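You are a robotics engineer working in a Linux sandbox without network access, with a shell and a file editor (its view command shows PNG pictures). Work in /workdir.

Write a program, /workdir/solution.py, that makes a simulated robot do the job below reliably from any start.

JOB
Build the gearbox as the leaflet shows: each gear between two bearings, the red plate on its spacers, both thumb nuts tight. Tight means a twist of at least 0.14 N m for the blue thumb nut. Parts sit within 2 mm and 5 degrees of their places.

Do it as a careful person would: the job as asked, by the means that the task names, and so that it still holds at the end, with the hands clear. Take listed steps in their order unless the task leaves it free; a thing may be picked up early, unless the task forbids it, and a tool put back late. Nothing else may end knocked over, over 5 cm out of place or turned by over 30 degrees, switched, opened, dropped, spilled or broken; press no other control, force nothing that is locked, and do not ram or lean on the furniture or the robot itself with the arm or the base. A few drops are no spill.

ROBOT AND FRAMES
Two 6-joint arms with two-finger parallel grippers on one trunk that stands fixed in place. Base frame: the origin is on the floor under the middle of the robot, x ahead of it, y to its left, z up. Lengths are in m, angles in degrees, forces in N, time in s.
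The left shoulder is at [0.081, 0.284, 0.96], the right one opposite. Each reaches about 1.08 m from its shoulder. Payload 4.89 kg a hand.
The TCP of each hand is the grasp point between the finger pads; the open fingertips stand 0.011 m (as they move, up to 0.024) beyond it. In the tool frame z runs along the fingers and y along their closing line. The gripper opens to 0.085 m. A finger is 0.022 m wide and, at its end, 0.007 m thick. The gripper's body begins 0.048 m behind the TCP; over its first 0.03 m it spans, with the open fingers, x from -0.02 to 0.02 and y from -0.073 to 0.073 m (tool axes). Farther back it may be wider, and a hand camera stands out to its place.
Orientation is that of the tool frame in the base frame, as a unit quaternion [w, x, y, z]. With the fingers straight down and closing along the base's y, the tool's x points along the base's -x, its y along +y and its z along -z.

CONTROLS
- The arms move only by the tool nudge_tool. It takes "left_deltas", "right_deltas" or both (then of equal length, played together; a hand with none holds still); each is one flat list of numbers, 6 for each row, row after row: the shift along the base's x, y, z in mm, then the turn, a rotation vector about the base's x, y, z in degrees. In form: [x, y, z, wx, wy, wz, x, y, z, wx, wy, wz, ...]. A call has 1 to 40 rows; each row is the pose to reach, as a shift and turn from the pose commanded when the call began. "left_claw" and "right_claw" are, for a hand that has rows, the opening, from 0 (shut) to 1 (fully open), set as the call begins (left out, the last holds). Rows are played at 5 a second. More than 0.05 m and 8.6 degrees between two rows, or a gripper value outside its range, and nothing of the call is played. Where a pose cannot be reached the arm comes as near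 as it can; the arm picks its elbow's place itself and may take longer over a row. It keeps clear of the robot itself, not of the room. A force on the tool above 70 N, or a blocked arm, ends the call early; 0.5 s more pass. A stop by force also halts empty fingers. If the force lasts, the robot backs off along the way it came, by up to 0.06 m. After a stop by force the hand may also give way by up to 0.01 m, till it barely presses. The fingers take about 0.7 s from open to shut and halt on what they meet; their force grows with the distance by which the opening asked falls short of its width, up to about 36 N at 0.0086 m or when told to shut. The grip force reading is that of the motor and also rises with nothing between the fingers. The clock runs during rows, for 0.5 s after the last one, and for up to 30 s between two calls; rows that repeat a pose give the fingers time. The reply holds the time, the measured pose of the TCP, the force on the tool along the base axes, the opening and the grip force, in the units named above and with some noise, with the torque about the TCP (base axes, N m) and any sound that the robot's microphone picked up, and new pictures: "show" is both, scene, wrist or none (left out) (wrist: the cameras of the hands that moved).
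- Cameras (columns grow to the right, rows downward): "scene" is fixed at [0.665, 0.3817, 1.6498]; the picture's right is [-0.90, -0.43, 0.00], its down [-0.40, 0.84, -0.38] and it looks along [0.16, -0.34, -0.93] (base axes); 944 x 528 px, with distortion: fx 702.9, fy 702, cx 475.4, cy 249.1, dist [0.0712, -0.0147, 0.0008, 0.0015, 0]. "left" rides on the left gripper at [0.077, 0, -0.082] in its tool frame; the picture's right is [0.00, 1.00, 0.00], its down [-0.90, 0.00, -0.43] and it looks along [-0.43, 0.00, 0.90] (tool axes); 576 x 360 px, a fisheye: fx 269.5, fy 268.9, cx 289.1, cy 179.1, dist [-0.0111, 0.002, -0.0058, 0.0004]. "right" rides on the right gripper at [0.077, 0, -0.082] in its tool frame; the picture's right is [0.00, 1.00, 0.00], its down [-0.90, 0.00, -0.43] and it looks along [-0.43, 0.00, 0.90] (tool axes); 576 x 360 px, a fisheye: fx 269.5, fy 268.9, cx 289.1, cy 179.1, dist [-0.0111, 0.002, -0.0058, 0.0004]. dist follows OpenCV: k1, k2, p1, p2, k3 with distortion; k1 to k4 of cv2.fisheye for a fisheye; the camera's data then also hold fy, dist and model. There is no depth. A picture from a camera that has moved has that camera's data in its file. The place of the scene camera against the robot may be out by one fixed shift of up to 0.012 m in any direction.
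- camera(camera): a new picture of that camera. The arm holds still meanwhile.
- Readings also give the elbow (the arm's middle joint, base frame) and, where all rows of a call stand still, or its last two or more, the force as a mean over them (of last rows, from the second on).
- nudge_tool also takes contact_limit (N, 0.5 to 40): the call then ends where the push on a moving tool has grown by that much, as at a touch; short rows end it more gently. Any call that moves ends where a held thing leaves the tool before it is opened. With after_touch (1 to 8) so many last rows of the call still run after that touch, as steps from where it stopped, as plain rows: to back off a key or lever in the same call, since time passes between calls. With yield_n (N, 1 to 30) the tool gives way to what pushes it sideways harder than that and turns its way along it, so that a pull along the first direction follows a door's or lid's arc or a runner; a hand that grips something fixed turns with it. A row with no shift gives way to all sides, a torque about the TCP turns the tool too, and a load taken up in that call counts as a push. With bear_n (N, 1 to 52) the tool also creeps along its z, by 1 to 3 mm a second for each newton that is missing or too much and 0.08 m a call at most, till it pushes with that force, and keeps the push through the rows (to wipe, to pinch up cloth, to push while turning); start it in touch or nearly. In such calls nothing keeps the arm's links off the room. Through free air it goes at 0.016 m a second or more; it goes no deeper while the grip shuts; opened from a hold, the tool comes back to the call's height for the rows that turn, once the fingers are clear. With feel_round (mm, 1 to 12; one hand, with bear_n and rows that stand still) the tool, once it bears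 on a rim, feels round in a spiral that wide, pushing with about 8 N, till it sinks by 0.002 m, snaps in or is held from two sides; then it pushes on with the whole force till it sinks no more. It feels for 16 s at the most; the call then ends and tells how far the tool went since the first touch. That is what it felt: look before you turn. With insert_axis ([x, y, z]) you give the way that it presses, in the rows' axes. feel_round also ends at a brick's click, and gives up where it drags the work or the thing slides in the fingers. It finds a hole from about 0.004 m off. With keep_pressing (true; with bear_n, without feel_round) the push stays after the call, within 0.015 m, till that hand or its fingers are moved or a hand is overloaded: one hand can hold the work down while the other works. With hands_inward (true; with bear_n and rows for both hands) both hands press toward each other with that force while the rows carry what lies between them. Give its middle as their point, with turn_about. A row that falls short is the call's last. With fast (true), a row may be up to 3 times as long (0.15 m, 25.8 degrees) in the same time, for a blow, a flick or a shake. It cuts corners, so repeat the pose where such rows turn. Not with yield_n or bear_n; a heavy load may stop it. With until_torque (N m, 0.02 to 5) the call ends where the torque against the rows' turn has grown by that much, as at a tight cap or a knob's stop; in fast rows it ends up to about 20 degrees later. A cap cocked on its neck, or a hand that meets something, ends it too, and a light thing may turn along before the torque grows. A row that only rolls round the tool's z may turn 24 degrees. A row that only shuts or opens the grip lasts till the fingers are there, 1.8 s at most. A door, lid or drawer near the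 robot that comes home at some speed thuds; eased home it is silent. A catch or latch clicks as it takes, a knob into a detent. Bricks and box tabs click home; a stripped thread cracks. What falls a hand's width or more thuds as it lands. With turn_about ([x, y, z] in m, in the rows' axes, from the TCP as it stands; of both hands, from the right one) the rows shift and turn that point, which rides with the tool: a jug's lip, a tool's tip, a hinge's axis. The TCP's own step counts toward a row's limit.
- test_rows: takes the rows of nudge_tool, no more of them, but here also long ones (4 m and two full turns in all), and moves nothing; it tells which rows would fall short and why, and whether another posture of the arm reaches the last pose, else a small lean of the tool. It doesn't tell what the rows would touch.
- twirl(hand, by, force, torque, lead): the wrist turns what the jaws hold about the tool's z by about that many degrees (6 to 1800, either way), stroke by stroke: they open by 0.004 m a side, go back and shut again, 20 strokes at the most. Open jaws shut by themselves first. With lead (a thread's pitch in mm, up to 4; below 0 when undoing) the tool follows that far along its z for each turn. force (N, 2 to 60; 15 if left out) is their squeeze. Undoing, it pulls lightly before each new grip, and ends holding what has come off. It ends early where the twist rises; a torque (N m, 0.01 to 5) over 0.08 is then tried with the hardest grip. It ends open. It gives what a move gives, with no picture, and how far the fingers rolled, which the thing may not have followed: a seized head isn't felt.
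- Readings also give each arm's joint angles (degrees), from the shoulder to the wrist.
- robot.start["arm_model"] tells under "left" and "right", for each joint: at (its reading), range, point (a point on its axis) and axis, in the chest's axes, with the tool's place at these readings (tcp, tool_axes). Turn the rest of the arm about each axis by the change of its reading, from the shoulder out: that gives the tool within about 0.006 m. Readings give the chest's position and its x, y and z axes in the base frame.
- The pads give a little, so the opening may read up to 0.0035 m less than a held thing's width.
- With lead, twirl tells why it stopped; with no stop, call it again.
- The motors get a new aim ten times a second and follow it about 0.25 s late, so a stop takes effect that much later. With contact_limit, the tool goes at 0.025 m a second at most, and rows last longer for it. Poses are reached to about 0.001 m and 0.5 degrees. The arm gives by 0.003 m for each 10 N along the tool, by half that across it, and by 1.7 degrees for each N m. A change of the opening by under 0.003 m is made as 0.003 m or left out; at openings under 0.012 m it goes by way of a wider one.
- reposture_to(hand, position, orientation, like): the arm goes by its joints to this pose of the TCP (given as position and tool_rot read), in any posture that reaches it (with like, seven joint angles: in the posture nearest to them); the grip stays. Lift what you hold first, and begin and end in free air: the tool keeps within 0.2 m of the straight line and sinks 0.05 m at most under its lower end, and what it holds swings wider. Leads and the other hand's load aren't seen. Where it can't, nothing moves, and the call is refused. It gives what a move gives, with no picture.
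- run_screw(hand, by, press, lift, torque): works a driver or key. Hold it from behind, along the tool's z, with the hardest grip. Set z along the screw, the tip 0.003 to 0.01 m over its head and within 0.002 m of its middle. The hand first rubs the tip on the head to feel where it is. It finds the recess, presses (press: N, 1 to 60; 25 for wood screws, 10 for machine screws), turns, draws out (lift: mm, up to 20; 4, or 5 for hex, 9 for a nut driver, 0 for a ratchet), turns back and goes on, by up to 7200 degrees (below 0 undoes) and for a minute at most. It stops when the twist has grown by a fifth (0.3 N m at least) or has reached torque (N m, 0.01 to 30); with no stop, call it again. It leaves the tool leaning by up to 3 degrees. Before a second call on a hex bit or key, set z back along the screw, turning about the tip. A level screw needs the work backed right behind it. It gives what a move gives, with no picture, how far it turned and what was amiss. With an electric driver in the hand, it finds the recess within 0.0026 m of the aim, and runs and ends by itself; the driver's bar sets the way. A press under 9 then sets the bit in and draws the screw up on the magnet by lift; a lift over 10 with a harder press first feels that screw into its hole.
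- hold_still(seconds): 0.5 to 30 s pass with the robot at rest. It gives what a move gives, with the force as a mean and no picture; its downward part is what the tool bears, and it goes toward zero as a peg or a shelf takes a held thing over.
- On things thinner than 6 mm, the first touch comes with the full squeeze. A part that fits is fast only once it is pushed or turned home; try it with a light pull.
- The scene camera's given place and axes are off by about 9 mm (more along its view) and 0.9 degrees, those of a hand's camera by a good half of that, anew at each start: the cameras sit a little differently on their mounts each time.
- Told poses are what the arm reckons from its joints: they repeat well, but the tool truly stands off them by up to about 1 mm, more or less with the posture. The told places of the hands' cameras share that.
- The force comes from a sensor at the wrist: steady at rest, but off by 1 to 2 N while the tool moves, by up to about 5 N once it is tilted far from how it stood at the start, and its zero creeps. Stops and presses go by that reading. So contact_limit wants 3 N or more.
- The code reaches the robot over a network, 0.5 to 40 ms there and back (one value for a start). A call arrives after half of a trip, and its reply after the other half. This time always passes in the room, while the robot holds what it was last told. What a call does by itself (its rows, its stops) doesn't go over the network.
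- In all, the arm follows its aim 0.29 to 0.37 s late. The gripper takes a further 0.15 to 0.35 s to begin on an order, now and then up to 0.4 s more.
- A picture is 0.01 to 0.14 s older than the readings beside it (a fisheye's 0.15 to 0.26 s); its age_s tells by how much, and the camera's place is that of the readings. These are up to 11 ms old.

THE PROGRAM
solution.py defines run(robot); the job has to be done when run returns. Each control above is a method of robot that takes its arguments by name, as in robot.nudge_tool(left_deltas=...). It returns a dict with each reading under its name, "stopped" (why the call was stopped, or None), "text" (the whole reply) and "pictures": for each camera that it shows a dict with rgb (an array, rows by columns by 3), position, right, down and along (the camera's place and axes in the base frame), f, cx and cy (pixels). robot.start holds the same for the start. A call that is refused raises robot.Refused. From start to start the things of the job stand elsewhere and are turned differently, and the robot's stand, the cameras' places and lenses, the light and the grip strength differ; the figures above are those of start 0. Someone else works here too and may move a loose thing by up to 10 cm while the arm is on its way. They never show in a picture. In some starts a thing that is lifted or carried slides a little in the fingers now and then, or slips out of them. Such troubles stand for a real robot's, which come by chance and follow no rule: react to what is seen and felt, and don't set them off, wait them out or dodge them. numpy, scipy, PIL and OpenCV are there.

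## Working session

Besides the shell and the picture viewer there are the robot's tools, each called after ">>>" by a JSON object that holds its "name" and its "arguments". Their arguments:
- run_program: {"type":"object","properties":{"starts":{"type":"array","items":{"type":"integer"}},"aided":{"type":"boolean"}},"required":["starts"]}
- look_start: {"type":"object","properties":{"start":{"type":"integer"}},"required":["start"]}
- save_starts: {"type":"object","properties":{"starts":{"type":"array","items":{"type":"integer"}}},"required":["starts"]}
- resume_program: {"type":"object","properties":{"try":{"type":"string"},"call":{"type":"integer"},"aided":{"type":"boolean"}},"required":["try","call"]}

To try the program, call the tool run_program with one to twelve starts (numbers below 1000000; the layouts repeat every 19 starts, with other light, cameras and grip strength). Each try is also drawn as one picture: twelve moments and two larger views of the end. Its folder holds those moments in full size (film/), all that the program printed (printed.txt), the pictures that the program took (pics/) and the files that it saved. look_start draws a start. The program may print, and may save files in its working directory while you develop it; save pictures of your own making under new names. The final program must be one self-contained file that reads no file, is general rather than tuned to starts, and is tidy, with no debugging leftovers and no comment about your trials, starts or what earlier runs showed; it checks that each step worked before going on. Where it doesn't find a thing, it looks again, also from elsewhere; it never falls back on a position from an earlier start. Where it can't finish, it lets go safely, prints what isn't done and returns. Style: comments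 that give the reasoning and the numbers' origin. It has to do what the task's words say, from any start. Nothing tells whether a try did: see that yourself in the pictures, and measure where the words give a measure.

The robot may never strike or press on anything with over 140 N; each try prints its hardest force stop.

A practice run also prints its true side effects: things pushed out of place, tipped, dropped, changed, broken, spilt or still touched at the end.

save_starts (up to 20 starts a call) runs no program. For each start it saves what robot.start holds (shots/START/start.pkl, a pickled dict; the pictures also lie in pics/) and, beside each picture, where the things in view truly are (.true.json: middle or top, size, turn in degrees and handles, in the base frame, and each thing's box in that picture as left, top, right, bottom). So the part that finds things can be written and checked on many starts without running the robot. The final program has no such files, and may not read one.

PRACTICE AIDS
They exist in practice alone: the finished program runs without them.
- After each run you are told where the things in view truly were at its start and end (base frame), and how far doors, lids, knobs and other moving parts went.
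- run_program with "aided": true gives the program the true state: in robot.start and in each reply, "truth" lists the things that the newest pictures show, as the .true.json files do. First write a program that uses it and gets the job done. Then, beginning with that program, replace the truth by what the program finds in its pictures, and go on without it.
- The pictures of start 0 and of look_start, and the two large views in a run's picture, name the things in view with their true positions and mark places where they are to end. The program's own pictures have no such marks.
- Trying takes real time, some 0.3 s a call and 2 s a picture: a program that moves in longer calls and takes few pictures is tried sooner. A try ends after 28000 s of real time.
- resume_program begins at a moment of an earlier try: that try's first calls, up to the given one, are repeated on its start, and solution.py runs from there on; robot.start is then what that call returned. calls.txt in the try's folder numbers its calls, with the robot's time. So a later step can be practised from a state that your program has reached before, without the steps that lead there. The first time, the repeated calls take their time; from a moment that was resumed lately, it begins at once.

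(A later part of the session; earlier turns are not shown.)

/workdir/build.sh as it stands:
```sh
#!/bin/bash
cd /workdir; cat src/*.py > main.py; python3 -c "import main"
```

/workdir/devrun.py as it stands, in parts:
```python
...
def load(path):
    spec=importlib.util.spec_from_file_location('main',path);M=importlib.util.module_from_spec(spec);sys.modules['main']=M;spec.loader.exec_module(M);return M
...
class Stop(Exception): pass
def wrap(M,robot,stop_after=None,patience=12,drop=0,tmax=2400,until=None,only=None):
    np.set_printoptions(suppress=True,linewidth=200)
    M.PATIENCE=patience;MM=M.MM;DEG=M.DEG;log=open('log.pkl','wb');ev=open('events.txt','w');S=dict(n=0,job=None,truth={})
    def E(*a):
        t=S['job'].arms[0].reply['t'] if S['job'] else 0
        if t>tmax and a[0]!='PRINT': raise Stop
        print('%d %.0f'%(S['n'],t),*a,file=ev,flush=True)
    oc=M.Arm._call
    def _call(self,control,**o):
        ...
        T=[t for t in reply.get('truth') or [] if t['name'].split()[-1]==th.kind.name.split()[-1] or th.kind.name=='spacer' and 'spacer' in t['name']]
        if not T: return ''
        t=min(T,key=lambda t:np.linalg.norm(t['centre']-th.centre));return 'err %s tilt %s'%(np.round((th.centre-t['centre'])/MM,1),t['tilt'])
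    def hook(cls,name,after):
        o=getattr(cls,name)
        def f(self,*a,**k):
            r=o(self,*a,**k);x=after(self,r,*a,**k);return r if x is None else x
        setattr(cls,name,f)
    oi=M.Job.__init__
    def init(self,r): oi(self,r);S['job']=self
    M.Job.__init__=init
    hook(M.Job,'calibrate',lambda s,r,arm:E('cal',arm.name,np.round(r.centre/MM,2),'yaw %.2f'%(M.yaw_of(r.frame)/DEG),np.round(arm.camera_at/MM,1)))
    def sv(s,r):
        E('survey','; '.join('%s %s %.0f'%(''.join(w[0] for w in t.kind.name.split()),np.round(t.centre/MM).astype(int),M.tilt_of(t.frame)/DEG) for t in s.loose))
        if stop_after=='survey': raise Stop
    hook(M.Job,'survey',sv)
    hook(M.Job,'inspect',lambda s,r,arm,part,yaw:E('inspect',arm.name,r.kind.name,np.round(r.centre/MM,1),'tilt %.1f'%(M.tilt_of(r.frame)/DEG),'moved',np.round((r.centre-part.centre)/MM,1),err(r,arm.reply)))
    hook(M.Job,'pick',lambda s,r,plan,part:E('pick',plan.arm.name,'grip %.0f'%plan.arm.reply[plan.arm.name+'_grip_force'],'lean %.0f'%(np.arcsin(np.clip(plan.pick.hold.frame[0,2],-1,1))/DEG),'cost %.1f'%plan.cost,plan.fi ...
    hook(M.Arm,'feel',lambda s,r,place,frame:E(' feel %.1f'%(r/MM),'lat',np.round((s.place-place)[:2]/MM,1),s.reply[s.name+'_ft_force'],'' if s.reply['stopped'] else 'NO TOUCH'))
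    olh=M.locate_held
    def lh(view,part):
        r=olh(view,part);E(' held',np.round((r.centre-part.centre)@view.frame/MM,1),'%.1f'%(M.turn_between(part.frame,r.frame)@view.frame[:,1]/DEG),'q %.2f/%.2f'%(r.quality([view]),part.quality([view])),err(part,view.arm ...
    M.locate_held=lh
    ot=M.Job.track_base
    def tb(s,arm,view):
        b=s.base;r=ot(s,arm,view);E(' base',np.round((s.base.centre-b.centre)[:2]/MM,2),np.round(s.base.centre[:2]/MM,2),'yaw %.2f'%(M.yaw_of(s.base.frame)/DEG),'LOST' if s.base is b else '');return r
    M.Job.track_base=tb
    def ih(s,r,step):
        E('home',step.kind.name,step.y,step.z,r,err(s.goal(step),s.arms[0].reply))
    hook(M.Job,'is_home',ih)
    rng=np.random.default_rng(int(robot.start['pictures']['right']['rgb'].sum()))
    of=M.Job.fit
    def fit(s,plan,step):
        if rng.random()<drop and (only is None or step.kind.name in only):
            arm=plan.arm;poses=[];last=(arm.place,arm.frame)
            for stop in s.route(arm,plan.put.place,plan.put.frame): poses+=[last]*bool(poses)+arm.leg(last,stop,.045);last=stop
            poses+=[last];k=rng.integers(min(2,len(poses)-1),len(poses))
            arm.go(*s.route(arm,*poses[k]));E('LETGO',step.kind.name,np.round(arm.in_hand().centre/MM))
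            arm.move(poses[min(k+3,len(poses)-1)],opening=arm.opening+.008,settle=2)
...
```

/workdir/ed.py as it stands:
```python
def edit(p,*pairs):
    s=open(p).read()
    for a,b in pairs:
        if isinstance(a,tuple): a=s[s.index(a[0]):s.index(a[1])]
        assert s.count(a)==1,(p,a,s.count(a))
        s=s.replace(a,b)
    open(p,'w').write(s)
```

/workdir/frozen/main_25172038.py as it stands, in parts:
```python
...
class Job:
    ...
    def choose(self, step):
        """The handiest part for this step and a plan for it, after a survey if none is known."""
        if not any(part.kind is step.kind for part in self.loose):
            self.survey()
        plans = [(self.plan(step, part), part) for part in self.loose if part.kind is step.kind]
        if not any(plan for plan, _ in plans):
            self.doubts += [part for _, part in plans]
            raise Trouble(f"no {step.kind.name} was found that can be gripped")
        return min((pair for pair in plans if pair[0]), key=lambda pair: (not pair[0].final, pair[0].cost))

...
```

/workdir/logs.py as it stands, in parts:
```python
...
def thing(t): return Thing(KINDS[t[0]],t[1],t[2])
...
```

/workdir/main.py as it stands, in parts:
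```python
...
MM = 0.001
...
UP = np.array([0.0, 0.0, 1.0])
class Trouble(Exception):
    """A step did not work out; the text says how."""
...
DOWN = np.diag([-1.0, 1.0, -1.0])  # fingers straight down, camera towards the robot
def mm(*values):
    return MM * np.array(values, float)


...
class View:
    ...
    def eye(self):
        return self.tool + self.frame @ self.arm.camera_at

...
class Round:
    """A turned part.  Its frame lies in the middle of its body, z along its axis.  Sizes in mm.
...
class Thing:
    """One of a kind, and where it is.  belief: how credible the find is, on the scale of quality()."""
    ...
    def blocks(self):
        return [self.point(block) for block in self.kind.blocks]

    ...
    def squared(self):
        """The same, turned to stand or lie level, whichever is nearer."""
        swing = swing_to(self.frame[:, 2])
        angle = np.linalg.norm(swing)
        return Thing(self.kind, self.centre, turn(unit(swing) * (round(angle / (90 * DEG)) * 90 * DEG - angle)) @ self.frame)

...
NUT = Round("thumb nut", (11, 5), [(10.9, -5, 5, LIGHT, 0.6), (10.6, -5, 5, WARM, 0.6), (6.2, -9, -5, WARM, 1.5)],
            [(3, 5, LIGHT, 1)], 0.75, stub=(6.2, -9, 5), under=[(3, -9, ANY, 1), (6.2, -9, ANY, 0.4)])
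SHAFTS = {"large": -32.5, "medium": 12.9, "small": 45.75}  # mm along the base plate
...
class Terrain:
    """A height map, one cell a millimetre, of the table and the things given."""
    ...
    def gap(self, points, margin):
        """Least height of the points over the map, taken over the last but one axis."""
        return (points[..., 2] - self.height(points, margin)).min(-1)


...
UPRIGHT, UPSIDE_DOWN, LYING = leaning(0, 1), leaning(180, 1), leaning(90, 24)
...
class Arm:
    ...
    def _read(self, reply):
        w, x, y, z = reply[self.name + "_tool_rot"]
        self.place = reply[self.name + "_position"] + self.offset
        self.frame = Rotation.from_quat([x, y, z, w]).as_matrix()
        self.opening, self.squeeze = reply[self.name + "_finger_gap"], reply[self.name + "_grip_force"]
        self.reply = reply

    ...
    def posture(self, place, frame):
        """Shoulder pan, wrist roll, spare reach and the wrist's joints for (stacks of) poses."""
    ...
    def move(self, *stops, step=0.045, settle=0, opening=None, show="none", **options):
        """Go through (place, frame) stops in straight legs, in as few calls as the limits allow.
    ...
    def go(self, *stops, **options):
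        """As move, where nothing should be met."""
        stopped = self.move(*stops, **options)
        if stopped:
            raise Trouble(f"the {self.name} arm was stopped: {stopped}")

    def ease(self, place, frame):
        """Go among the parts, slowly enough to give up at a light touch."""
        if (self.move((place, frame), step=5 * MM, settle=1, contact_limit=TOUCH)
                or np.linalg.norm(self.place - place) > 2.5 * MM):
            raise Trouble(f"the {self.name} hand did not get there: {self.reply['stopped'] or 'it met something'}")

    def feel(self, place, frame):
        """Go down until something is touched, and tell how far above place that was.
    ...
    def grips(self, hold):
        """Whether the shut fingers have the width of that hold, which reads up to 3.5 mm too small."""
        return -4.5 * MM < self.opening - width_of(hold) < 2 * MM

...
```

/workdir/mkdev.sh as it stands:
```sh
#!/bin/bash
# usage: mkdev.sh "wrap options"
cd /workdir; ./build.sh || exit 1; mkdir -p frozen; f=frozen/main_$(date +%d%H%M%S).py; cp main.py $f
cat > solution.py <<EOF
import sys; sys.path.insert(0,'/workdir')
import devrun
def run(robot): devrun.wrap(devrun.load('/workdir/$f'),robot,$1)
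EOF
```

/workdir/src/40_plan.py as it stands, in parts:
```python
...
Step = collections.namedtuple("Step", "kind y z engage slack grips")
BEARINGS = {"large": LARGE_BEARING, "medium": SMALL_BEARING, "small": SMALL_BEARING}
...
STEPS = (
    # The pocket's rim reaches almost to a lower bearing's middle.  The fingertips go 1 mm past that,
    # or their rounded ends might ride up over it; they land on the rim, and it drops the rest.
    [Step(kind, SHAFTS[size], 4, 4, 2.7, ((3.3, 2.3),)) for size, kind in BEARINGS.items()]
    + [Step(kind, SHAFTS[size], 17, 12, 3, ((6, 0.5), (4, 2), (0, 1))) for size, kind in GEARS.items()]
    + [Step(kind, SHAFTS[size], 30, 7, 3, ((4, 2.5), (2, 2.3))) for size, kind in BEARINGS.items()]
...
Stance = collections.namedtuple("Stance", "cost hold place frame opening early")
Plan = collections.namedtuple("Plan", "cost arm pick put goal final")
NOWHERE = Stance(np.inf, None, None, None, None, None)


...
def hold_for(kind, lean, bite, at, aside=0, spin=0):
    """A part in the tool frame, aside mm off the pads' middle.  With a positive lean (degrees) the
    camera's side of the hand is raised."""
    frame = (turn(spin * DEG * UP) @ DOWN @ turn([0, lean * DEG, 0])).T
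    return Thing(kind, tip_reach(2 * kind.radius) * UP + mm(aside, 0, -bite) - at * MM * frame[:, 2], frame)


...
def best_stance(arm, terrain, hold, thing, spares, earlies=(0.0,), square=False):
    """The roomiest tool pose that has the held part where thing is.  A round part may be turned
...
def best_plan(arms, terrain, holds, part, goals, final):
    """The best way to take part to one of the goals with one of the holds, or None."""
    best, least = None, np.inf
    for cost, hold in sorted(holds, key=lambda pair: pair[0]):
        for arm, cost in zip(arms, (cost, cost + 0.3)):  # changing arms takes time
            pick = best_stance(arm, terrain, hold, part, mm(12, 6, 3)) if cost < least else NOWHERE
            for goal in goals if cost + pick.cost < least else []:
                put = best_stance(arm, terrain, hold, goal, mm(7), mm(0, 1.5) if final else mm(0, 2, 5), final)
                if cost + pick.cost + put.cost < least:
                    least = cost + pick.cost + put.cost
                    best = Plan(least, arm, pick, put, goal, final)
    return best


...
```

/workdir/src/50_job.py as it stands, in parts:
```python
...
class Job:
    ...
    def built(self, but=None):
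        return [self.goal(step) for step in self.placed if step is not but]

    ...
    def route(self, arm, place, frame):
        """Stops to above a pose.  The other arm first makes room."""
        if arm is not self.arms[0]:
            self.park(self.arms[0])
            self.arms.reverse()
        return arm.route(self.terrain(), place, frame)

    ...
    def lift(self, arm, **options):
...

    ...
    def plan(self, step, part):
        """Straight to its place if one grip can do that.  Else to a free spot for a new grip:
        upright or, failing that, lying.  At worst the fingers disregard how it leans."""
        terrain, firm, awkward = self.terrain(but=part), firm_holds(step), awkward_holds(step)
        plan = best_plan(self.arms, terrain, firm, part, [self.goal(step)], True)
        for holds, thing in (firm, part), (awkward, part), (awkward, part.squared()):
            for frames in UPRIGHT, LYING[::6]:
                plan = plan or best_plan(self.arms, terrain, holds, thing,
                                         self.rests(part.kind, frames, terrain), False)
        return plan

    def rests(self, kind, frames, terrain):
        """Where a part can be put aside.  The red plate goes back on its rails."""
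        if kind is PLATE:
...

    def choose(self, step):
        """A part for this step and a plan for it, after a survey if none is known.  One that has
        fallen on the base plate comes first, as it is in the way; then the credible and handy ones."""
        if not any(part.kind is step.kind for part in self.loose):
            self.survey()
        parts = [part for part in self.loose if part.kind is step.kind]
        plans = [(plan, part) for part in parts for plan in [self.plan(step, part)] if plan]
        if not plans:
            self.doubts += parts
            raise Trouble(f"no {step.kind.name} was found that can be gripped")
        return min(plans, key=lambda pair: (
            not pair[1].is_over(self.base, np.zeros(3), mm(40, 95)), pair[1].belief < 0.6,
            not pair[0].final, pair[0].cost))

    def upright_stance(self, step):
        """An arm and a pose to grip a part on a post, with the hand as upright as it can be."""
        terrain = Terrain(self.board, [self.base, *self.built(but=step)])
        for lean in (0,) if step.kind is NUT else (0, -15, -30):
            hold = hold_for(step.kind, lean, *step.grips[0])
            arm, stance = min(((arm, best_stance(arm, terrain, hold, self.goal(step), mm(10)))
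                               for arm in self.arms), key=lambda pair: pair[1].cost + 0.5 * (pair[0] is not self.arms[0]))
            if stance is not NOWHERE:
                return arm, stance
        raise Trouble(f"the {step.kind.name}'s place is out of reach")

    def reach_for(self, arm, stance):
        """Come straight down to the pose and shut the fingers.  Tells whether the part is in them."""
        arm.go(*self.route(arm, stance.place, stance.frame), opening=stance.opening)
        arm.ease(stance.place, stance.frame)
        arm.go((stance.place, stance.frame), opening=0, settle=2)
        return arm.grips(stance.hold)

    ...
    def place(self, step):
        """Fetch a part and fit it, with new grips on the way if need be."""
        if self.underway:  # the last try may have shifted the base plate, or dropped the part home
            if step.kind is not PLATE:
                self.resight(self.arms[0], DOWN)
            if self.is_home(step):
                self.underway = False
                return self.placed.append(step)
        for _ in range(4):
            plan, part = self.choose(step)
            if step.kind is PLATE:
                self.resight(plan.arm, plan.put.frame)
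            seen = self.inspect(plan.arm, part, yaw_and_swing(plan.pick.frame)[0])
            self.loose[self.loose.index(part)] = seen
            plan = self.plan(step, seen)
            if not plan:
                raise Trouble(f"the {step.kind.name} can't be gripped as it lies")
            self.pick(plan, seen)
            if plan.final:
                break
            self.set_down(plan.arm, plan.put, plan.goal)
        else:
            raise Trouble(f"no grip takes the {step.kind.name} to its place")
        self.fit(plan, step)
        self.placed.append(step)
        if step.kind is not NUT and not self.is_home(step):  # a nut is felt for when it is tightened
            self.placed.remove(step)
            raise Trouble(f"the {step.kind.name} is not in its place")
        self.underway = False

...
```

```bash
cd /workdir && python3 - <<'EOF'
from ed import edit
edit('src/40_plan.py',("""    # The pocket's rim reaches almost to a lower bearing's middle.  The fingertips go 1 mm past that,
    # or their rounded ends might ride up over it; they land on the rim, and it drops the rest.
    [Step(kind, SHAFTS[size], 4, 4, 2.7, ((3.3, 2.3),)) for size, kind in BEARINGS.items()]""",
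"""    # The pocket's rim reaches to a lower bearing's middle.  The fingertips go just past that, or
    # their rounded ends might ride up over it; they land on the rim, and it drops the last 1 mm.
    [Step(kind, SHAFTS[size], 4, 4, 2.7, ((3, 2.5),)) for size, kind in BEARINGS.items()]"""),
("""NOWHERE = Stance(np.inf, None, None, None, None, None)
""","""NOWHERE = Stance(np.inf, None, None, DOWN, None, None)
SPOT = Round("spot", (0, 0), [], [], None)  # to hold it is to put the shut fingertips on it
"""),
("""    \"\"\"The best way to take part to one of the goals with one of the holds, or None.\"\"\"
    best, least = None, np.inf
    for cost, hold in sorted(holds, key=lambda pair: pair[0]):
        for arm, cost in zip(arms, (cost, cost + 0.3)):  # changing arms takes time
            pick = best_stance(arm, terrain, hold, part, mm(12, 6, 3)) if cost < least else NOWHERE
            for goal in goals if cost + pick.cost < least else []:
                put = best_stance(arm, terrain, hold, goal, mm(7), mm(0, 1.5) if final else mm(0, 2, 5), final)
                if cost + pick.cost + put.cost < least:
                    least = cost + pick.cost + put.cost
                    best = Plan(least, arm, pick, put, goal, final)
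    return best
""","""    \"\"\"The best way to take part to one of the goals with one of the holds.  If there is none,
    the plan's stances are NOWHERE, and it only names the arm that is nearer.\"\"\"
    nearer = max(arms, key=lambda arm: arm.posture(part.centre, DOWN)[2])
    best, earlies = Plan(np.inf, nearer, NOWHERE, NOWHERE, None, False), mm(0, 1.5) if final else mm(0, 2, 5)
    for cost, hold in sorted(holds, key=lambda pair: pair[0]):
        for arm, cost in zip(arms, (cost, cost + 0.3)):  # changing arms takes time
            pick = best_stance(arm, terrain, hold, part, mm(12, 6, 3)) if cost < best.cost else NOWHERE
            for goal in goals if cost + pick.cost < best.cost else []:
                put = best_stance(arm, terrain, hold, goal, mm(7), earlies, final)
                if cost + pick.cost + put.cost < best.cost:
                    best = Plan(cost + pick.cost + put.cost, arm, pick, put, goal, final)
    return best
"""))
edit('src/50_job.py',
("""        for holds, thing in (firm, part), (awkward, part), (awkward, part.squared()):
            for frames in UPRIGHT, LYING[::6]:
                plan = plan or best_plan(self.arms, terrain, holds, thing,
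                                         self.rests(part.kind, frames, terrain), False)
        return plan
""","""        for holds, thing in (firm, part), (awkward, part), (awkward, part.squared()):
            for frames in UPRIGHT, LYING[::6]:
                if plan.pick is NOWHERE:
                    plan = best_plan(self.arms, terrain, holds, thing, self.rests(part.kind, frames, terrain), False)
        return plan
"""),
("""        parts = [part for part in self.loose if part.kind is step.kind]
        plans = [(plan, part) for part in parts for plan in [self.plan(step, part)] if plan]
        if not plans:
            self.doubts += parts
            raise Trouble(f"no {step.kind.name} was found that can be gripped")
""","""        plans = [(self.plan(step, part), part) for part in self.loose if part.kind is step.kind]
        if not plans:
            raise Trouble(f"no {step.kind.name} was found")
"""),
("""    def upright_stance(self, step):
        \"\"\"An arm and a pose to grip a part on a post, with the hand as upright as it can be.\"\"\"
        terrain = Terrain(self.board, [self.base, *self.built(but=step)])
        for lean in (0,) if step.kind is NUT else (0, -15, -30):
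            hold = hold_for(step.kind, lean, *step.grips[0])
            arm, stance = min(((arm, best_stance(arm, terrain, hold, self.goal(step), mm(10)))
                               for arm in self.arms), key=lambda pair: pair[1].cost + 0.5 * (pair[0] is not self.arms[0]))
            if stance is not NOWHERE:
                return arm, stance
        raise Trouble(f"the {step.kind.name}'s place is out of reach")
""","""    def first_stance(self, terrain, holds, thing, spare):
        \"\"\"An arm and a pose for the first of the holds that can be had, rather with the arm in use.\"\"\"
        for hold in holds:
            stances = [best_stance(arm, terrain, hold, thing, [spare]) for arm in self.arms]
            better = int(stances[1].cost + 0.5 < stances[0].cost)
            if stances[better] is not NOWHERE:
                return self.arms[better], stances[better]
        raise Trouble(f"the {thing.kind.name} is out of reach")

    def upright_stance(self, step):
        \"\"\"An arm and a pose to grip a part on a post, with the hand as upright as it can be.\"\"\"
        holds = [hold_for(step.kind, lean, *step.grips[0]) for lean in ((0,) if step.kind is NUT else (0, -15, -30))]
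        return self.first_stance(Terrain(self.board, [self.base, *self.built(but=step)]), holds,
                                 self.goal(step), 10 * MM)

    def dislodge(self, part):
        \"\"\"Drag a part that can't be gripped sideways, away from the base plate's middle.  The shut
        fingertips press on its top with some 5 N: the arm gives by 1 mm for each 3 N.\"\"\"
        top = np.r_[part.centre[:2], np.vstack(part.blocks())[:, 2].max()]
        holds = [hold_for(SPOT, lean, 0, 0, aside) for lean in (0, -15, 15, -30) for aside in (0, 9, -9)]
        arm, stance = self.first_stance(self.terrain(but=part), holds, Thing(SPOT, top, np.eye(3)), 0.0)
        away = self.base.frame[:, 0] * np.sign((part.centre - self.base.centre) @ self.base.frame[:, 0])
        arm.go(*self.route(arm, stance.place, stance.frame), opening=0)
        if arm.feel(stance.place, stance.frame) > -5 * MM:
            pressed = arm.place - 1.5 * MM * UP
            arm.move((pressed, stance.frame), (pressed + 16 * MM * away, stance.frame), step=MM, contact_limit=20)
        self.lift(arm)
"""),
("""            if not plan:
                raise Trouble(f"the {step.kind.name} can't be gripped as it lies")
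""","""            if plan.pick is NOWHERE:
                self.doubts.append(seen)
                self.dislodge(seen)
                raise Trouble(f"the {step.kind.name} could not be gripped as it lay")
"""))
edit('devrun.py',("until=None,only=None):","until=None,only=None,resume=None):"),
("    oi=M.Job.__init__\n    def init(self,r): oi(self,r);S['job']=self\n",
"""    oi=M.Job.__init__
    def init(self,r):
        S['job']=self
        if not resume: return oi(self,r)
        now=r.start;r.start=pickle.load(open('/workdir/shots/1/start.pkl','rb'));oi(self,r);r.start=now
        f=open('/workdir/runs/%s/log.pkl'%resume[0],'rb');recs=[]
        while True:
            try: recs.append(pickle.load(f))
            except Exception: break
        recs=[x for x in recs if x['n']<=resume[1]];last=recs[-1]
        for a in self.arms:
            x=[x for x in recs if x['hand']==a.name][-1];a.camera_at,a.camera_axes=x['mount'];a.offset=x['offset'];a._read(now)
        if last['hand']!=self.arms[0].name: self.arms.reverse()
        self.board=M.Thing(M.BOARD,*last['board'][1:]);self.base=self.first_base=M.Thing(M.BASE,*last['base'][1:]);self.placed=[M.STEPS[i] for i in last['placed']]
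        self.prepare=lambda:None
"""),
("rng=np.random.default_rng(int(robot.start['pictures']['right']['rgb'].sum()))","rng=np.random.default_rng(0 if resume else int(robot.start['pictures']['right']['rgb'].sum()))"))
EOF
grep -n "plan(" src/*.py; ./mkdev.sh "until=12,resume=('029_start8',283)"
```

```text
src/40_plan.py:104:def best_plan(arms, terrain, holds, part, goals, final):
src/50_job.py:281:    def plan(self, step, part):
src/50_job.py:285:        plan = best_plan(self.arms, terrain, firm, part, [self.goal(step)], True)
src/50_job.py:289:                    plan = best_plan(self.arms, terrain, holds, thing, self.rests(part.kind, frames, terrain), False)
src/50_job.py:304:        plans = [(self.plan(step, part), part) for part in self.loose if part.kind is step.kind]
src/50_job.py:446:            plan = self.plan(step, seen)
```

>>> {"name": "resume_program", "arguments": {"try": "029_start8", "call": 283, "aided": true}}

```text
start 8: the program ran to its end; ended at 1742 s after 292 calls; force stops 0; side effects: none; picture: runs/032_start8/film.png
truly, at the start (base frame, m): small sealed bearing middle [0.787, 0.256, 0.752], turned -152.0 degrees; small sealed bearing middle [0.792, 0.197, 0.752], turned 83.0 degrees; small gear middle [0.875, 0.275, 0.767], turned -90.0 degrees; small sealed bearing middle [0.715, 0.275, 0.752], turned -90.0 degrees; small sealed bearing middle [0.715, 0.21, 0.752], turned -90.0 degrees; medium gear middle [0.875, 0.205, 0.767], turned -90.0 degrees; large sealed bearing middle [0.79, -0.105, 0.752], turned -90.0 degrees; large sealed bearing middle [0.79, -0.175, 0.752], turned -90.0 degrees; large gear middle [0.875, -0.12, 0.767], turned -90.0 degrees; gearbox top plate middle [0.705, 0.05, 0.76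], turned -90.0 degrees; spacer sleeve middle [0.719, -0.207, 0.762], turned 50.0 degrees; spacer sleeve middle [0.644, -0.241, 0.754], turned -141.0 degrees; blue thumb nut middle [0.89, 0.074, 0.755], turned 5.0 degrees; blue thumb nut middle [0.908, 0.01, 0.755], turned -90.0 degrees; gearbox kit board middle [0.79, 0.05, 0.751], turned -90.0 degrees; gearbox base plate middle [0.825, 0.05, 0.777], turned -90.0 degrees
truly, at the end (base frame, m): small sealed bearing middle [0.825, 0.095, 0.76], turned 117.0 degrees; small sealed bearing middle [0.826, 0.063, 0.786], turned 3.0 degrees; small gear middle [0.825, 0.095, 0.773], turned -180.0 degrees; small sealed bearing middle [0.825, 0.096, 0.786], turned -169.0 degrees; medium gear middle [0.825, 0.063, 0.773], turned -170.0 degrees; large sealed bearing middle [0.825, 0.017, 0.786], turned -150.0 degrees; large gear middle [0.825, 0.017, 0.773], turned -151.0 degrees; gearbox top plate middle [0.768, 0.049, 0.752], turned -89.0 degrees; spacer sleeve middle [0.825, 0.126, 0.77], turned 9.0 degrees; spacer sleeve middle [0.825, -0.026, 0.77], turned 169.0 degrees; blue thumb nut middle [0.89, 0.074, 0.755], turned 5.0 degrees; blue thumb nut middle [0.908, 0.01, 0.755], turned -90.0 degrees
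[23] trouble: the red plate could not be gripped as it lay
[47] trouble: the red plate could not be gripped as it lay
[71] trouble: the red plate could not be gripped as it lay
[95] trouble: the red plate could not be gripped as it lay
[120] trouble: the red plate could not be gripped as it lay
[144] trouble: the red plate could not be gripped as it lay
[168] trouble: the red plate could not be gripped as it lay
[192] trouble: the red plate could not be gripped as it lay
[216] trouble: the red plate could not be gripped as it lay
[240] trouble: the red plate could not be gripped as it lay
[265] trouble: the red plate could not be gripped as it lay
[289] trouble: the red plate could not be gripped as it lay
[289] giving up: it failed too often
[292] not done: place red plate, place thumb nut, place thumb nut, tighten thumb nut, tighten thumb nut
real 1239 s, sim 1742 s
```

```bash
cd /workdir && head -30 runs/032_start8/events.txt | cut -c1-220
```

```text
13 807 survey rp [768  50 761] 0; tn [908  11 756] 0; tn [890  75 756] 0
15 824  base [-0.26  0.44] [824.78  51.05] yaw -0.15 
17 831 inspect left red plate [766.9  50.  760.4] tilt 11.7 moved [-0.9  0.3 -0.1] err [-1.1  1.   4.4] tilt 11
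22 852  feel -7.4 lat [-0.1  0.3] [1.9, 0.1, 1.6] NO TOUCH
23 853 PRINT trouble: the red plate could not be gripped as it lay
38 884 survey rp [768  50 756] 0; tn [908  11 756] 0; tn [890  75 757] 0
40 901  base [0.14 0.18] [824.92  51.23] yaw -0.05 
42 908 inspect left red plate [768.   49.8 756.2] tilt 0.0 moved [-0.2  0.1  0.2] err [-0.   0.8  4.2] tilt 0
45 929  feel 0.5 lat [-0.2 -0.2] [2.2, 0.1, 2.5] 
47 934 PRINT trouble: the red plate could not be gripped as it lay
62 964 survey rp [768  50 757] 0; tn [890  75 756] 0; tn [908  11 756] 0
64 981  base [ 0.03 -0.3 ] [824.95  50.93] yaw -0.07 
66 988 inspect left red plate [767.9  49.7 756.2] tilt 0.0 moved [-0.1  0.  -0.5] err [-0.1  0.7  4.2] tilt 0
69 1009  feel 0.3 lat [-0.4  0.4] [1.8, 0.5, 2.4] 
71 1014 PRINT trouble: the red plate could not be gripped as it lay
86 1044 survey rp [768  50 756] 0; tn [908  11 756] 0; tn [890  75 757] 0
88 1060  base [0.5  0.12] [825.45  51.05] yaw -0.03 
90 1067 inspect left red plate [767.8  49.8 756.3] tilt 0.0 moved [-0.6  0.2  0.4] err [-0.2  0.8  4.3] tilt 0
93 1088  feel 0.5 lat [ 0.1 -0.4] [2.2, 0.3, 2.5] 
95 1094 PRINT trouble: the red plate could not be gripped as it lay
110 1125 survey rp [768  50 756] 0; tn [908  11 757] 0; tn [890  75 757] 0
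112 1142  base [-0.21  0.15] [825.23  51.2 ] yaw -0.09 
114 1149 inspect left red plate [767.9  49.9 756.5] tilt 0.0 moved [-0.5  0.3  0.2] err [-0.1  0.9  4.5] tilt 0
118 1171  feel 0.2 lat [0.1 0.2] [2.4, -0.2, 1.8] NO TOUCH
120 1176 PRINT trouble: the red plate could not be gripped as it lay
135 1206 survey rp [768  50 757] 0; tn [890  74 756] 0; tn [908  11 757] 0
137 1223  base [-0.03 -0.21] [825.2  51. ] yaw 0.01 
139 1230 inspect left red plate [767.5  49.7 756.4] tilt 0.0 moved [-0.2  0.1 -0.4] err [-0.5  0.7  4.4] tilt 0
142 1252  feel 0.4 lat [0.  0.6] [1.8, -0.1, 2.2] 
144 1257 PRINT trouble: the red plate could not be gripped as it lay
```

```bash
cd /workdir && head -5 runs/032_start8/calls.txt; sed -n '325,332p' runs/032_start8/calls.txt; cat > solution.py <<'EOF'
import numpy as np
def show(tag,r):
    print(tag,r['stopped'],r['left_position'],r['left_finger_gap'],r['left_ft_force'],[(t['centre'],t['yaw'],t['tilt']) for t in r.get('truth') or [] if 'top plate' in t['name']])
def run(robot):
    show('start',robot.start)
    for z,x in (-1.5,0),(0,-4),(0,-4),(-1,0),(0,-4),(0,-4),(0,8),(-1,0),(0,-4),(0,-4):
        show((z,x),robot.nudge_tool(left_deltas=sum([[x*k/4,0,z*k/4,0,0,0] for k in(1,2,3,4,4,4)],[]),show='wrist'))
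EOF
```

```text
1 1.3 s nudge_tool
2 3.5 s nudge_tool
3 7.9 s nudge_tool
4 12.1 s nudge_tool
5 16.2 s nudge_tool
325 907.9 s nudge_tool
326 913.9 s nudge_tool
327 922.6 s nudge_tool
328 928.8 s nudge_tool
329 933.2 s nudge_tool
330 934.3 s nudge_tool
331 935.7 s nudge_tool
332 936.5 s nudge_tool
```

>>> {"name": "resume_program", "arguments": {"try": "032_start8", "call": 328, "aided": true}}

```text
start 8: the program ran to its end; ended at 947 s after 10 calls; force stops 0; side effects: gearbox top is still touched; picture: runs/033_start8/film.png
truly, at the start (base frame, m): small sealed bearing middle [0.787, 0.256, 0.752], turned -152.0 degrees; small sealed bearing middle [0.792, 0.197, 0.752], turned 83.0 degrees; small gear middle [0.875, 0.275, 0.767], turned -90.0 degrees; small sealed bearing middle [0.715, 0.275, 0.752], turned -90.0 degrees; small sealed bearing middle [0.715, 0.21, 0.752], turned -90.0 degrees; medium gear middle [0.875, 0.205, 0.767], turned -90.0 degrees; large sealed bearing middle [0.79, -0.105, 0.752], turned -90.0 degrees; large sealed bearing middle [0.79, -0.175, 0.752], turned -90.0 degrees; large gear middle [0.875, -0.12, 0.767], turned -90.0 degrees; gearbox top plate middle [0.705, 0.05, 0.76], turned -90.0 degrees; spacer sleeve middle [0.719, -0.207, 0.762], turned 50.0 degrees; spacer sleeve middle [0.644, -0.241, 0.754], turned -141.0 degrees; blue thumb nut middle [0.89, 0.074, 0.755], turned 5.0 degrees; blue thumb nut middle [0.908, 0.01, 0.755], turned -90.0 degrees; gearbox kit board middle [0.79, 0.05, 0.751], turned -90.0 degrees; gearbox base plate middle [0.825, 0.05, 0.777], turned -90.0 degrees
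truly, at the end (base frame, m): small sealed bearing middle [0.825, 0.096, 0.76], turned 117.0 degrees; small sealed bearing middle [0.826, 0.063, 0.786], turned 3.0 degrees; small gear middle [0.825, 0.095, 0.773], turned -180.0 degrees; small sealed bearing middle [0.825, 0.096, 0.786], turned -169.0 degrees; medium gear middle [0.825, 0.063, 0.773], turned -170.0 degrees; large sealed bearing middle [0.825, 0.017, 0.786], turned -150.0 degrees; large gear middle [0.825, 0.017, 0.773], turned -151.0 degrees; gearbox top plate middle [0.768, 0.049, 0.753], turned -89.0 degrees; spacer sleeve middle [0.825, 0.126, 0.77], turned 9.0 degrees; spacer sleeve middle [0.825, -0.026, 0.77], turned 169.0 degrees; blue thumb nut middle [0.89, 0.074, 0.755], turned 5.0 degrees; gearbox kit board middle [0.79, 0.05, 0.751], turned -90.0 degrees; gearbox base plate middle [0.825, 0.05, 0.777], turned -90.0 degrees; gearbox leaflet middle [1.124, 0.038, 0.873], turned -100.0 degrees
start stopped in row 27 (left hand): the force on the tool changed by as much as was asked; the commanded pose now lies on the row's line, as far along as the tool got [0.768, 0.0484, 0.7807] 0.0 [2.2, 0.1, 2.5] [([0.768, 0.049, 0.752], -89.0, 0)]
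(-1.5, 0) None [0.768, 0.0484, 0.7806] 0.0 [1.5, 0.8, 6.4] [([0.768, 0.049, 0.752], -89.0, 0)]
(0, -4) None [0.7654, 0.0489, 0.7808] 0.0 [3.2, 0.8, 4.4] [([0.768, 0.049, 0.752], -89.0, 0)]
(0, -4) None [0.761, 0.0486, 0.7805] 0.0 [3.5, 0.5, 4.6] [([0.768, 0.049, 0.752], -89.0, 0)]
(-1, 0) None [0.761, 0.0486, 0.7804] 0.0 [3.1, 0.1, 6.2] [([0.768, 0.049, 0.752], -89.0, 0)]
(0, -4) None [0.7574, 0.0485, 0.7807] 0.0 [5.0, 0.7, 6.5] [([0.768, 0.049, 0.752], -89.0, 0)]
(0, -4) None [0.7532, 0.0489, 0.7807] 0.0 [4.8, 0.6, 6.4] [([0.768, 0.049, 0.752], -89.0, 0)]
(0, 8) None [0.7598, 0.0481, 0.7807] 0.0 [-1.4, 0.3, 7.3] [([0.768, 0.049, 0.752], -89.0, 0)]
(-1, 0) None [0.7599, 0.0481, 0.7807] 0.0 [-1.7, 0.0, 8.8] [([0.768, 0.049, 0.752], -89.0, 0)]
(0, -4) None [0.758, 0.0484, 0.7805] 0.0 [5.2, 0.7, 7.8] [([0.768, 0.049, 0.752], -89.0, 0)]
(0, -4) None [0.7542, 0.0487, 0.7806] 0.0 [5.7, 0.0, 8.6] [([0.768, 0.049, 0.753], -89.0, 0)]
```

```bash
cd /workdir && python3 - <<'EOF'
from ed import edit
s=open('src/50_job.py').read()
a=s.index("    def first_stance(");b=s.index("    def reach_for(")
s=s[:a]+'''    def first_stance(self, terrain, holds, thing, spare):
        """An arm and a pose for the first of the holds that can be had, rather with the arm in use."""
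        for hold in holds:
            stances = [best_stance(arm, terrain, hold, thing, [spare]) for arm in self.arms]
            better = int(stances[1].cost + 0.5 < stances[0].cost)
            if stances[better] is not NOWHERE:
                break
        return self.arms[better], stances[better]

    def upright_stance(self, step):
        """An arm and a pose to grip a part on a post, with the hand as upright as it can be."""
        terrain = Terrain(self.board, [self.base, *self.built(but=step)])
        holds = [hold_for(step.kind, lean, *step.grips[0]) for lean in ((0,) if step.kind is NUT else (0, -15, -30))]
        arm, stance = self.first_stance(terrain, holds, self.goal(step), 10 * MM)
        if stance is NOWHERE:
            raise Trouble(f"the {step.kind.name}'s place is out of reach")
        return arm, stance

    def dislodge(self, part):
        """Push a part that can't be gripped out of its corner, by a little over half its length:
        along or across the base plate, whichever way is free and lets the shut fingers in behind it."""
        terrain, corners = self.terrain(but=part), np.vstack(part.blocks()) - part.centre
        holds = [hold_for(SPOT, lean, 0, 0) for lean in (0, -15, -30)]
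        for way in *self.base.frame.T[:2], *-self.base.frame.T[:2]:
            push = way * (np.max(-corners @ way) + 16 * MM)
            gaps = terrain.gap(part.centre + np.linspace(0, push)[:, None] + 0.8 * corners, 0)  # it may graze things
            behind = Thing(SPOT, part.centre - push + (corners[:, 2].min() + 5 * MM) * UP, np.eye(3))
            arm, stance = self.first_stance(self.terrain(), holds, behind, 0.0)
            if stance is not NOWHERE and gaps.min() > gaps[0] - 2 * MM:
                arm.go(*self.route(arm, stance.place, stance.frame), opening=0)
                arm.ease(stance.place, stance.frame)
                arm.ease(stance.place + push, stance.frame)
                return arm.go((stance.place + push - 5 * MM * way, stance.frame))

'''+s[b:]
open('src/50_job.py','w').write(s)
EOF
./mkdev.sh "until=12,resume=('029_start8',283),patience=5"
```

```text
(no output)
```

>>> {"name": "resume_program", "arguments": {"try": "029_start8", "call": 283, "aided": true}}

```text
start 8: the program ran to its end; ended at 856 s after 27 calls; force stops 0; side effects: none; picture: runs/034_start8/film.png
truly, at the start (base frame, m): small sealed bearing middle [0.787, 0.256, 0.752], turned -152.0 degrees; small sealed bearing middle [0.792, 0.197, 0.752], turned 83.0 degrees; small gear middle [0.875, 0.275, 0.767], turned -90.0 degrees; small sealed bearing middle [0.715, 0.275, 0.752], turned -90.0 degrees; small sealed bearing middle [0.715, 0.21, 0.752], turned -90.0 degrees; medium gear middle [0.875, 0.205, 0.767], turned -90.0 degrees; large sealed bearing middle [0.79, -0.105, 0.752], turned -90.0 degrees; large sealed bearing middle [0.79, -0.175, 0.752], turned -90.0 degrees; large gear middle [0.875, -0.12, 0.767], turned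 -90.0 degrees; gearbox top plate middle [0.705, 0.05, 0.76], turned -90.0 degrees; spacer sleeve middle [0.719, -0.207, 0.762], turned 50.0 degrees; spacer sleeve middle [0.644, -0.241, 0.754], turned -141.0 degrees; blue thumb nut middle [0.89, 0.074, 0.755], turned 5.0 degrees; blue thumb nut middle [0.908, 0.01, 0.755], turned -90.0 degrees; gearbox kit board middle [0.79, 0.05, 0.751], turned -90.0 degrees; gearbox base plate middle [0.825, 0.05, 0.777], turned -90.0 degrees
truly, at the end (base frame, m): small sealed bearing middle [0.826, 0.063, 0.786], turned 3.0 degrees; small gear middle [0.825, 0.095, 0.773], turned -180.0 degrees; small sealed bearing middle [0.826, 0.096, 0.786], turned -169.0 degrees; medium gear middle [0.825, 0.063, 0.773], turned -170.0 degrees; large sealed bearing middle [0.825, 0.017, 0.786], turned -150.0 degrees; large gear middle [0.825, 0.017, 0.773], turned -151.0 degrees; gearbox top plate middle [0.825, 0.05, 0.789], turned -90.0 degrees; spacer sleeve middle [0.826, 0.126, 0.77], turned 9.0 degrees; spacer sleeve middle [0.825, -0.026, 0.77], turned 169.0 degrees; blue thumb nut middle [0.89, 0.074, 0.755], turned 5.0 degrees; blue thumb nut middle [0.908, 0.01, 0.755], turned -90.0 degrees; gearbox base plate middle [0.825, 0.05, 0.777], turned -90.0 degrees; gearbox kit board middle [0.79, 0.05, 0.751], turned -90.0 degrees; gearbox leaflet middle [1.124, 0.038, 0.873], turned -100.0 degrees
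real 93 s, sim 856 s
```

>>> {"name": "resume_program", "arguments": {"try": "032_start8", "call": 308, "aided": true}}

```text
start 8: the program ran to its end; ended at 1103 s after 90 calls; force stops 0; side effects: none; picture: runs/035_start8/film.png
truly, at the start (base frame, m): small sealed bearing middle [0.787, 0.256, 0.752], turned -152.0 degrees; small sealed bearing middle [0.792, 0.197, 0.752], turned 83.0 degrees; small gear middle [0.875, 0.275, 0.767], turned -90.0 degrees; small sealed bearing middle [0.715, 0.275, 0.752], turned -90.0 degrees; small sealed bearing middle [0.715, 0.21, 0.752], turned -90.0 degrees; medium gear middle [0.875, 0.205, 0.767], turned -90.0 degrees; large sealed bearing middle [0.79, -0.105, 0.752], turned -90.0 degrees; large sealed bearing middle [0.79, -0.175, 0.752], turned -90.0 degrees; large gear middle [0.875, -0.12, 0.767], turned -90.0 degrees; gearbox top plate middle [0.705, 0.05, 0.76], turned -90.0 degrees; spacer sleeve middle [0.719, -0.207, 0.762], turned 50.0 degrees; spacer sleeve middle [0.644, -0.241, 0.754], turned -141.0 degrees; blue thumb nut middle [0.89, 0.074, 0.755], turned 5.0 degrees; blue thumb nut middle [0.908, 0.01, 0.755], turned -90.0 degrees; gearbox kit board middle [0.79, 0.05, 0.751], turned -90.0 degrees; gearbox base plate middle [0.825, 0.05, 0.777], turned -90.0 degrees
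truly, at the end (base frame, m): small sealed bearing middle [0.826, 0.063, 0.786], turned 3.0 degrees; small gear middle [0.825, 0.095, 0.773], turned -180.0 degrees; small sealed bearing middle [0.825, 0.096, 0.786], turned -169.0 degrees; medium gear middle [0.826, 0.063, 0.773], turned -170.0 degrees; large sealed bearing middle [0.825, 0.017, 0.786], turned -150.0 degrees; large gear middle [0.825, 0.017, 0.773], turned -151.0 degrees; gearbox top plate middle [0.825, 0.05, 0.789], turned -90.0 degrees; spacer sleeve middle [0.825, -0.026, 0.77], turned 169.0 degrees; blue thumb nut middle [0.89, 0.074, 0.755], turned 5.0 degrees; blue thumb nut middle [0.908, 0.01, 0.755], turned -90.0 degrees; gearbox base plate middle [0.825, 0.05, 0.777], turned -90.0 degrees; gearbox kit board middle [0.79, 0.05, 0.751], turned -90.0 degrees; gearbox leaflet middle [1.124, 0.038, 0.873], turned -100.0 degrees
[21] trouble: the red plate could not be gripped as it lay
[45] trouble: the left arm was stopped: stopped in row 4 (left hand): the held thing left the tool; the commanded pose is now the measured one
real 318 s, sim 1103 s
```

```bash
cd /workdir && cut -c1-200 runs/034_start8/events.txt; echo; cut -c1-200 runs/035_start8/events.txt
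```

```text
13 807 survey rp [768  50 761] 0; tn [908  11 756] 0; tn [890  75 756] 0
15 825  base [0.19 0.19] [825.24  50.79] yaw -0.03 
17 832 inspect left red plate [766.8  49.9 760.5] tilt 11.4 moved [-1.   0.1 -0.1] err [-1.2  0.9  4.5] tilt 11
21 842 pick left grip 23 lean 0 cost 6.2 True gap 0.0439
22 844  held [ 0. -0.  0.] -0.1 q 1.14/1.14 err [-0.1  1.   4.3] tilt 1
24 852  feel 0.7 lat [-0.1 -0.3] [1.8, -0.1, 2.1] 
27 856  base [-0.07 -0.27] [825.17  50.52] yaw -0.45 
27 856 home red plate 0 37 True err [0.2 0.5 3.5] tilt 0

13 883 survey rp [768  50 756] 0; tn [908  11 756] 0; tn [890  75 756] 0
15 900  base [0.13 0.52] [825.18  51.13] yaw -0.12 
17 907 inspect left red plate [767.9  49.8 756.6] tilt 0.0 moved [-0.6  0.2  0.9] err [-0.1  0.8  4.6] tilt 0
21 922 PRINT trouble: the red plate could not be gripped as it lay
36 953 survey rp [770 144 756] 0; tn [908  11 757] 0; tn [890  75 757] 0
38 967  base [-0.2  -0.19] [824.97  50.93] yaw 0.02 
40 974 inspect left red plate [769.8 143.8 756.4] tilt 0.0 moved [-0.4 -0.3  0.2] err [-0.2  0.8  4.4] tilt 0
44 983 pick left grip 23 lean 0 cost 2.1 False gap 0.0439
45 984   call left ['stopped in row 4 (left hand): the held thing left the tool; the commanded pose is now the measured one'] [0.7697 0.1591 0.8459] 
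45 984 PRINT trouble: the left arm was stopped: stopped in row 4 (left hand): the held thing left the tool; the commanded pose is now the measured one
50 993 home red plate 0 37 False err [-0.   0.9 15.5] tilt 0
63 1021 survey rp [769 144 757] 0; tn [890  75 756] 0; tn [908  11 756] 0
65 1035  base [-0.01 -0.12] [824.96  50.82] yaw -0.05 
67 1042 inspect left red plate [768.8 144.7 756.3] tilt 0.0 moved [-0.   0.2 -0.2] err [-0.2  0.7  4.3] tilt 0
71 1051 pick left grip 23 lean 0 cost 2.2 False gap 0.0439
74 1068  feel 0.2 lat [-0.1  0.5] [1.9, 0.1, 1.2] 
77 1073  base [ 0.41 -0.16] [825.37  50.65] yaw 0.02 
79 1080 inspect left red plate [704.5  52.7 764. ] tilt 0.0 moved [ 0.   0.7 -0.5] err [-0.5  0.7  4. ] tilt 0
83 1088 pick left grip 22 lean 0 cost 0.4 True gap 0.0439
84 1091  held [-0.2 -0.  -0.1] -0.7 q 1.18/1.13 err [0.2 1.3 3. ] tilt 1
87 1099  feel -0.6 lat [-0.4 -0. ] [1.6, 0.6, 1.9] NO TOUCH
90 1103  base [-0.37 -0.45] [825.   50.2] yaw 0.23 
90 1103 home red plate 0 37 True err [-0.   0.2  3.5] tilt 0
```

```bash
cd /workdir; for f in runs/024_start*/events.txt runs/027_start*/events.txt; do echo $f $(grep -m1 -o "pick right grip [0-9]*" $f) $(grep -m1 -o "pick left grip [0-9]*" $f) $(tail -1 $f | cut -c1-60); done; grep -A40 "inspect.*thumb" runs/027_start4/events.txt | tail -42 | cut -c1-330
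```

```text
runs/024_start11/events.txt pick right grip 20 pick left grip 21 279 981 PRINT the gearbox is built
runs/024_start19/events.txt pick right grip 35 pick left grip 35 334 1163 PRINT the gearbox is built
runs/024_start20/events.txt pick right grip 34 pick left grip 35 213 729 PRINT not done: place medium gear, place small gear,
runs/024_start21/events.txt pick right grip 31 pick left grip 32 316 1112 PRINT the gearbox is built
runs/024_start22/events.txt pick right grip 30 pick left grip 31 307 1092 PRINT the gearbox is built
runs/024_start23/events.txt pick right grip 39 pick left grip 38 316 1142 PRINT the gearbox is built
runs/024_start24/events.txt pick right grip 30 pick left grip 30 277 1020 PRINT the gearbox is built
runs/024_start25/events.txt pick right grip 20 pick left grip 20 302 1082 PRINT the gearbox is built
runs/024_start26/events.txt pick right grip 25 pick left grip 24 337 1143 PRINT the gearbox is built
runs/024_start27/events.txt pick right grip 38 pick left grip 38 306 1077 PRINT the gearbox is built
runs/024_start28/events.txt pick right grip 31 pick left grip 31 360 1218 PRINT the gearbox is built
runs/024_start6/events.txt pick right grip 41 pick left grip 41 323 1137 PRINT the gearbox is built
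runs/027_start1/events.txt pick right grip 42 pick left grip 42 461 1531 PRINT the gearbox is built
runs/027_start10/events.txt pick right grip 30 pick left grip 30 433 1495 PRINT the gearbox is built
runs/027_start11/events.txt pick right grip 21 pick left grip 20 576 1848 PRINT the gearbox is built
runs/027_start12/events.txt pick right grip 39 pick left grip 40 499 1774 PRINT the gearbox is built
runs/027_start2/events.txt pick right grip 43 pick left grip 43 351 1208 PRINT not done: place small bearing, place medium g
runs/027_start3/events.txt pick right grip 40 pick left grip 39 459 1555 PRINT the gearbox is built
runs/027_start4/events.txt pick right grip 23 pick left grip 22 427 1511 PRINT the gearbox is built
runs/027_start5/events.txt pick right grip 42 pick left grip 41 533 1884 PRINT the gearbox is built
runs/027_start6/events.txt pick right grip 41 pick left grip 41 480 1547 PRINT the gearbox is built
runs/027_start7/events.txt pick right grip 22 pick left grip 21 540 1918 PRINT the gearbox is built
runs/027_start8/events.txt pick right grip 23 pick left grip 23 1019 2953 PRINT not done: place thumb nut, place thumb nut,
runs/027_start9/events.txt pick right grip 40 pick left grip 39 642 1826 PRINT not done: place red plate, place thumb nut, p
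303 884 inspect left thumb nut [907.4  40.6 756.3] tilt 0.0 moved [0.7 0.2 0.2] err [-0.6  0.6  1.3] tilt 0
307 893 pick left grip 23 lean -5 cost 1.9 True gap 0.0216
308 896  held [0.2 0.  0.1] 5.9 q 0.86/0.79 err [-1.1 -0.2  1.9] tilt 1
308 896  base [ 0.34 -0.33] [826.07   1.35] yaw -0.79 
311 902  feel 0.3 lat [-0.2 -0.6] [-0.3, 0.3, 0.6] NO TOUCH
316 915 inspect right thumb nut [907.  -39.  756.3] tilt 0.0 moved [-0.4  0.4  0.1] err [-1.   1.   1.3] tilt 0
320 925 pick right grip 23 lean -10 cost 1.7 True gap 0.0216
321 928 LETGO thumb nut [849.  45. 829.]
322 930 PRINT trouble: let go on purpose
326 937  base [-0.42  0.52] [825.65   1.87] yaw -0.46 
332 949 home thumb nut 76 52 False err [-20.7  27.9   7.3] tilt 0
345 980 survey tn [846  51 802] 0
348 1014 inspect left thumb nut [845.8  50.8 801.3] tilt 0.0 moved [ 0.  -0.1 -0.7] err [-1.2  0.8  1.3] tilt 0
352 1022 pick left grip 23 lean 0 cost 0.6 True gap 0.0216
353 1026  held [-0.6 -0.  -0.5] 1.8 q 0.79/0.58 err [-0.7  0.8 -0. ] tilt 0
353 1026  base [-0.26 -0.47] [825.39   1.4 ] yaw -0.67 
355 1030  feel -0.6 lat [-0.1  0.2] [0.6, 0.5, 0.7] 
359 1040  base [ 0.52 -0.11] [825.91   1.3 ] yaw -0.86 
361 1045  feel 0.2 lat [0.5 0.3] [0.0, 1.2, 1.4] 
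366 1070   call right ['fingers rolled: 329.0', 'strokes: 3'] [ 0.8242 -0.0754  0.8259] [-0.15, -0.02, -0.02]
368 1095   call right ['fingers rolled: 329.0', 'strokes: 3'] [ 0.8236 -0.0743  0.8257] [-0.07, -0.08, -0.02]
370 1120   call right ['fingers rolled: 329.0', 'strokes: 3'] [ 0.8238 -0.075   0.8245] [-0.13, 0.01, -0.02]
372 1144   call right ['fingers rolled: 329.0', 'strokes: 3'] [ 0.8236 -0.0751  0.8237] [-0.09, 0.0, -0.02]
374 1168   call right ['fingers rolled: 329.0', 'strokes: 3'] [ 0.824  -0.0751  0.8231] [-0.13, 0.02, -0.02]
376 1193   call right ['fingers rolled: 329.0', 'strokes: 3'] [ 0.8236 -0.0749  0.8224] [-0.15, -0.08, -0.03]
378 1215   call right ['fingers rolled: 155.0', 'strokes: 3', 'stopped: the twist at the wrist rose to the torque asked for'] [ 0.8236 -0.0748  0.8216] [-0.11, 0.1, -0.02]
380 1221  base [-0.4  -0.48] [825.52   0.82] yaw -1.37 
385 1229  feel -5.6 lat [ 0.  -0.1] [-0.1, 1.3, 0.7] NO TOUCH
390 1248   call right ['fingers rolled: 19.0', 'strokes: 2', 'stopped: the twist at the wrist rose to the torque asked for'] [ 0.8236 -0.0751  0.8221] [-0.05, -0.02, -0.04]
393 1255  base [0.03 0.47] [825.54   1.29] yaw -1.43 
396 1262  feel 0.5 lat [ 0.7 -0.3] [0.1, 0.1, -0.6] NO TOUCH
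401 1296   call left ['fingers rolled: 345.0', 'strokes: 4'] [0.8264 0.0767 0.8267] [-0.05, -0.03, 0.02]
403 1327   call left ['fingers rolled: 345.0', 'strokes: 4'] [0.8253 0.0769 0.8266] [0.01, 0.0, 0.04]
405 1358   call left ['fingers rolled: 345.0', 'strokes: 4'] [0.8262 0.0769 0.8257] [0.05, 0.02, 0.02]
407 1388   call left ['fingers rolled: 345.0', 'strokes: 4'] [0.8264 0.0768 0.8249] [-0.06, 0.02, 0.02]
409 1419   call left ['fingers rolled: 345.0', 'strokes: 4'] [0.8261 0.0772 0.8237] [-0.03, -0.11, 0.02]
411 1449   call left ['fingers rolled: 345.0', 'strokes: 4'] [0.8264 0.0768 0.8224] [-0.02, 0.0, 0.03]
413 1475   call left ['fingers rolled: 101.0', 'strokes: 4', 'stopped: the twist at the wrist rose to the torque asked for'] [0.8256 0.0776 0.8229] [0.02, 0.0, 0.04]
415 1479  base [-0.17  0.51] [825.37   1.8 ] yaw -1.41 
420 1487  feel -5.5 lat [0.1 0.1] [0.2, 0.4, 0.3] NO TOUCH
425 1506   call left ['fingers rolled: 20.0', 'strokes: 2', 'stopped: the twist at the wrist rose to the torque asked for'] [0.8264 0.077  0.8213] [0.03, -0.05, 0.03]
427 1511 PRINT the gearbox is built
```

```bash
cd /workdir && cat > solution.py <<'EOF'
import numpy as np
def tr(r): return [(t['name'][:12],t['centre'][2],t['yaw']) for t in r.get('truth') or [] if 'nut' in t['name'] and t['centre'][1]>0 or 'base plate' in t['name']]
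def run(robot):
    z=np.mean([robot.hold_still(seconds=.5)['left_wrist_torque'][2] for _ in range(4)]);print('zero',z)
    r=robot.nudge_tool(left_deltas=[0]*24,left_claw=0,show='wrist');print(r['left_wrist_torque'],r['left_grip_force'],r['left_finger_gap'],tr(r))
    for k in range(22):
        r=robot.nudge_tool(left_deltas=[0,0,0,0,0,-1.0],show='wrist');q=r['left_tool_rot']
        print(k,'%.1f'%np.degrees(2*np.arctan2(q[2],q[1])),'%.3f'%(r['left_wrist_torque'][2]-z),tr(r))
EOF
```

```text
(no output)
```

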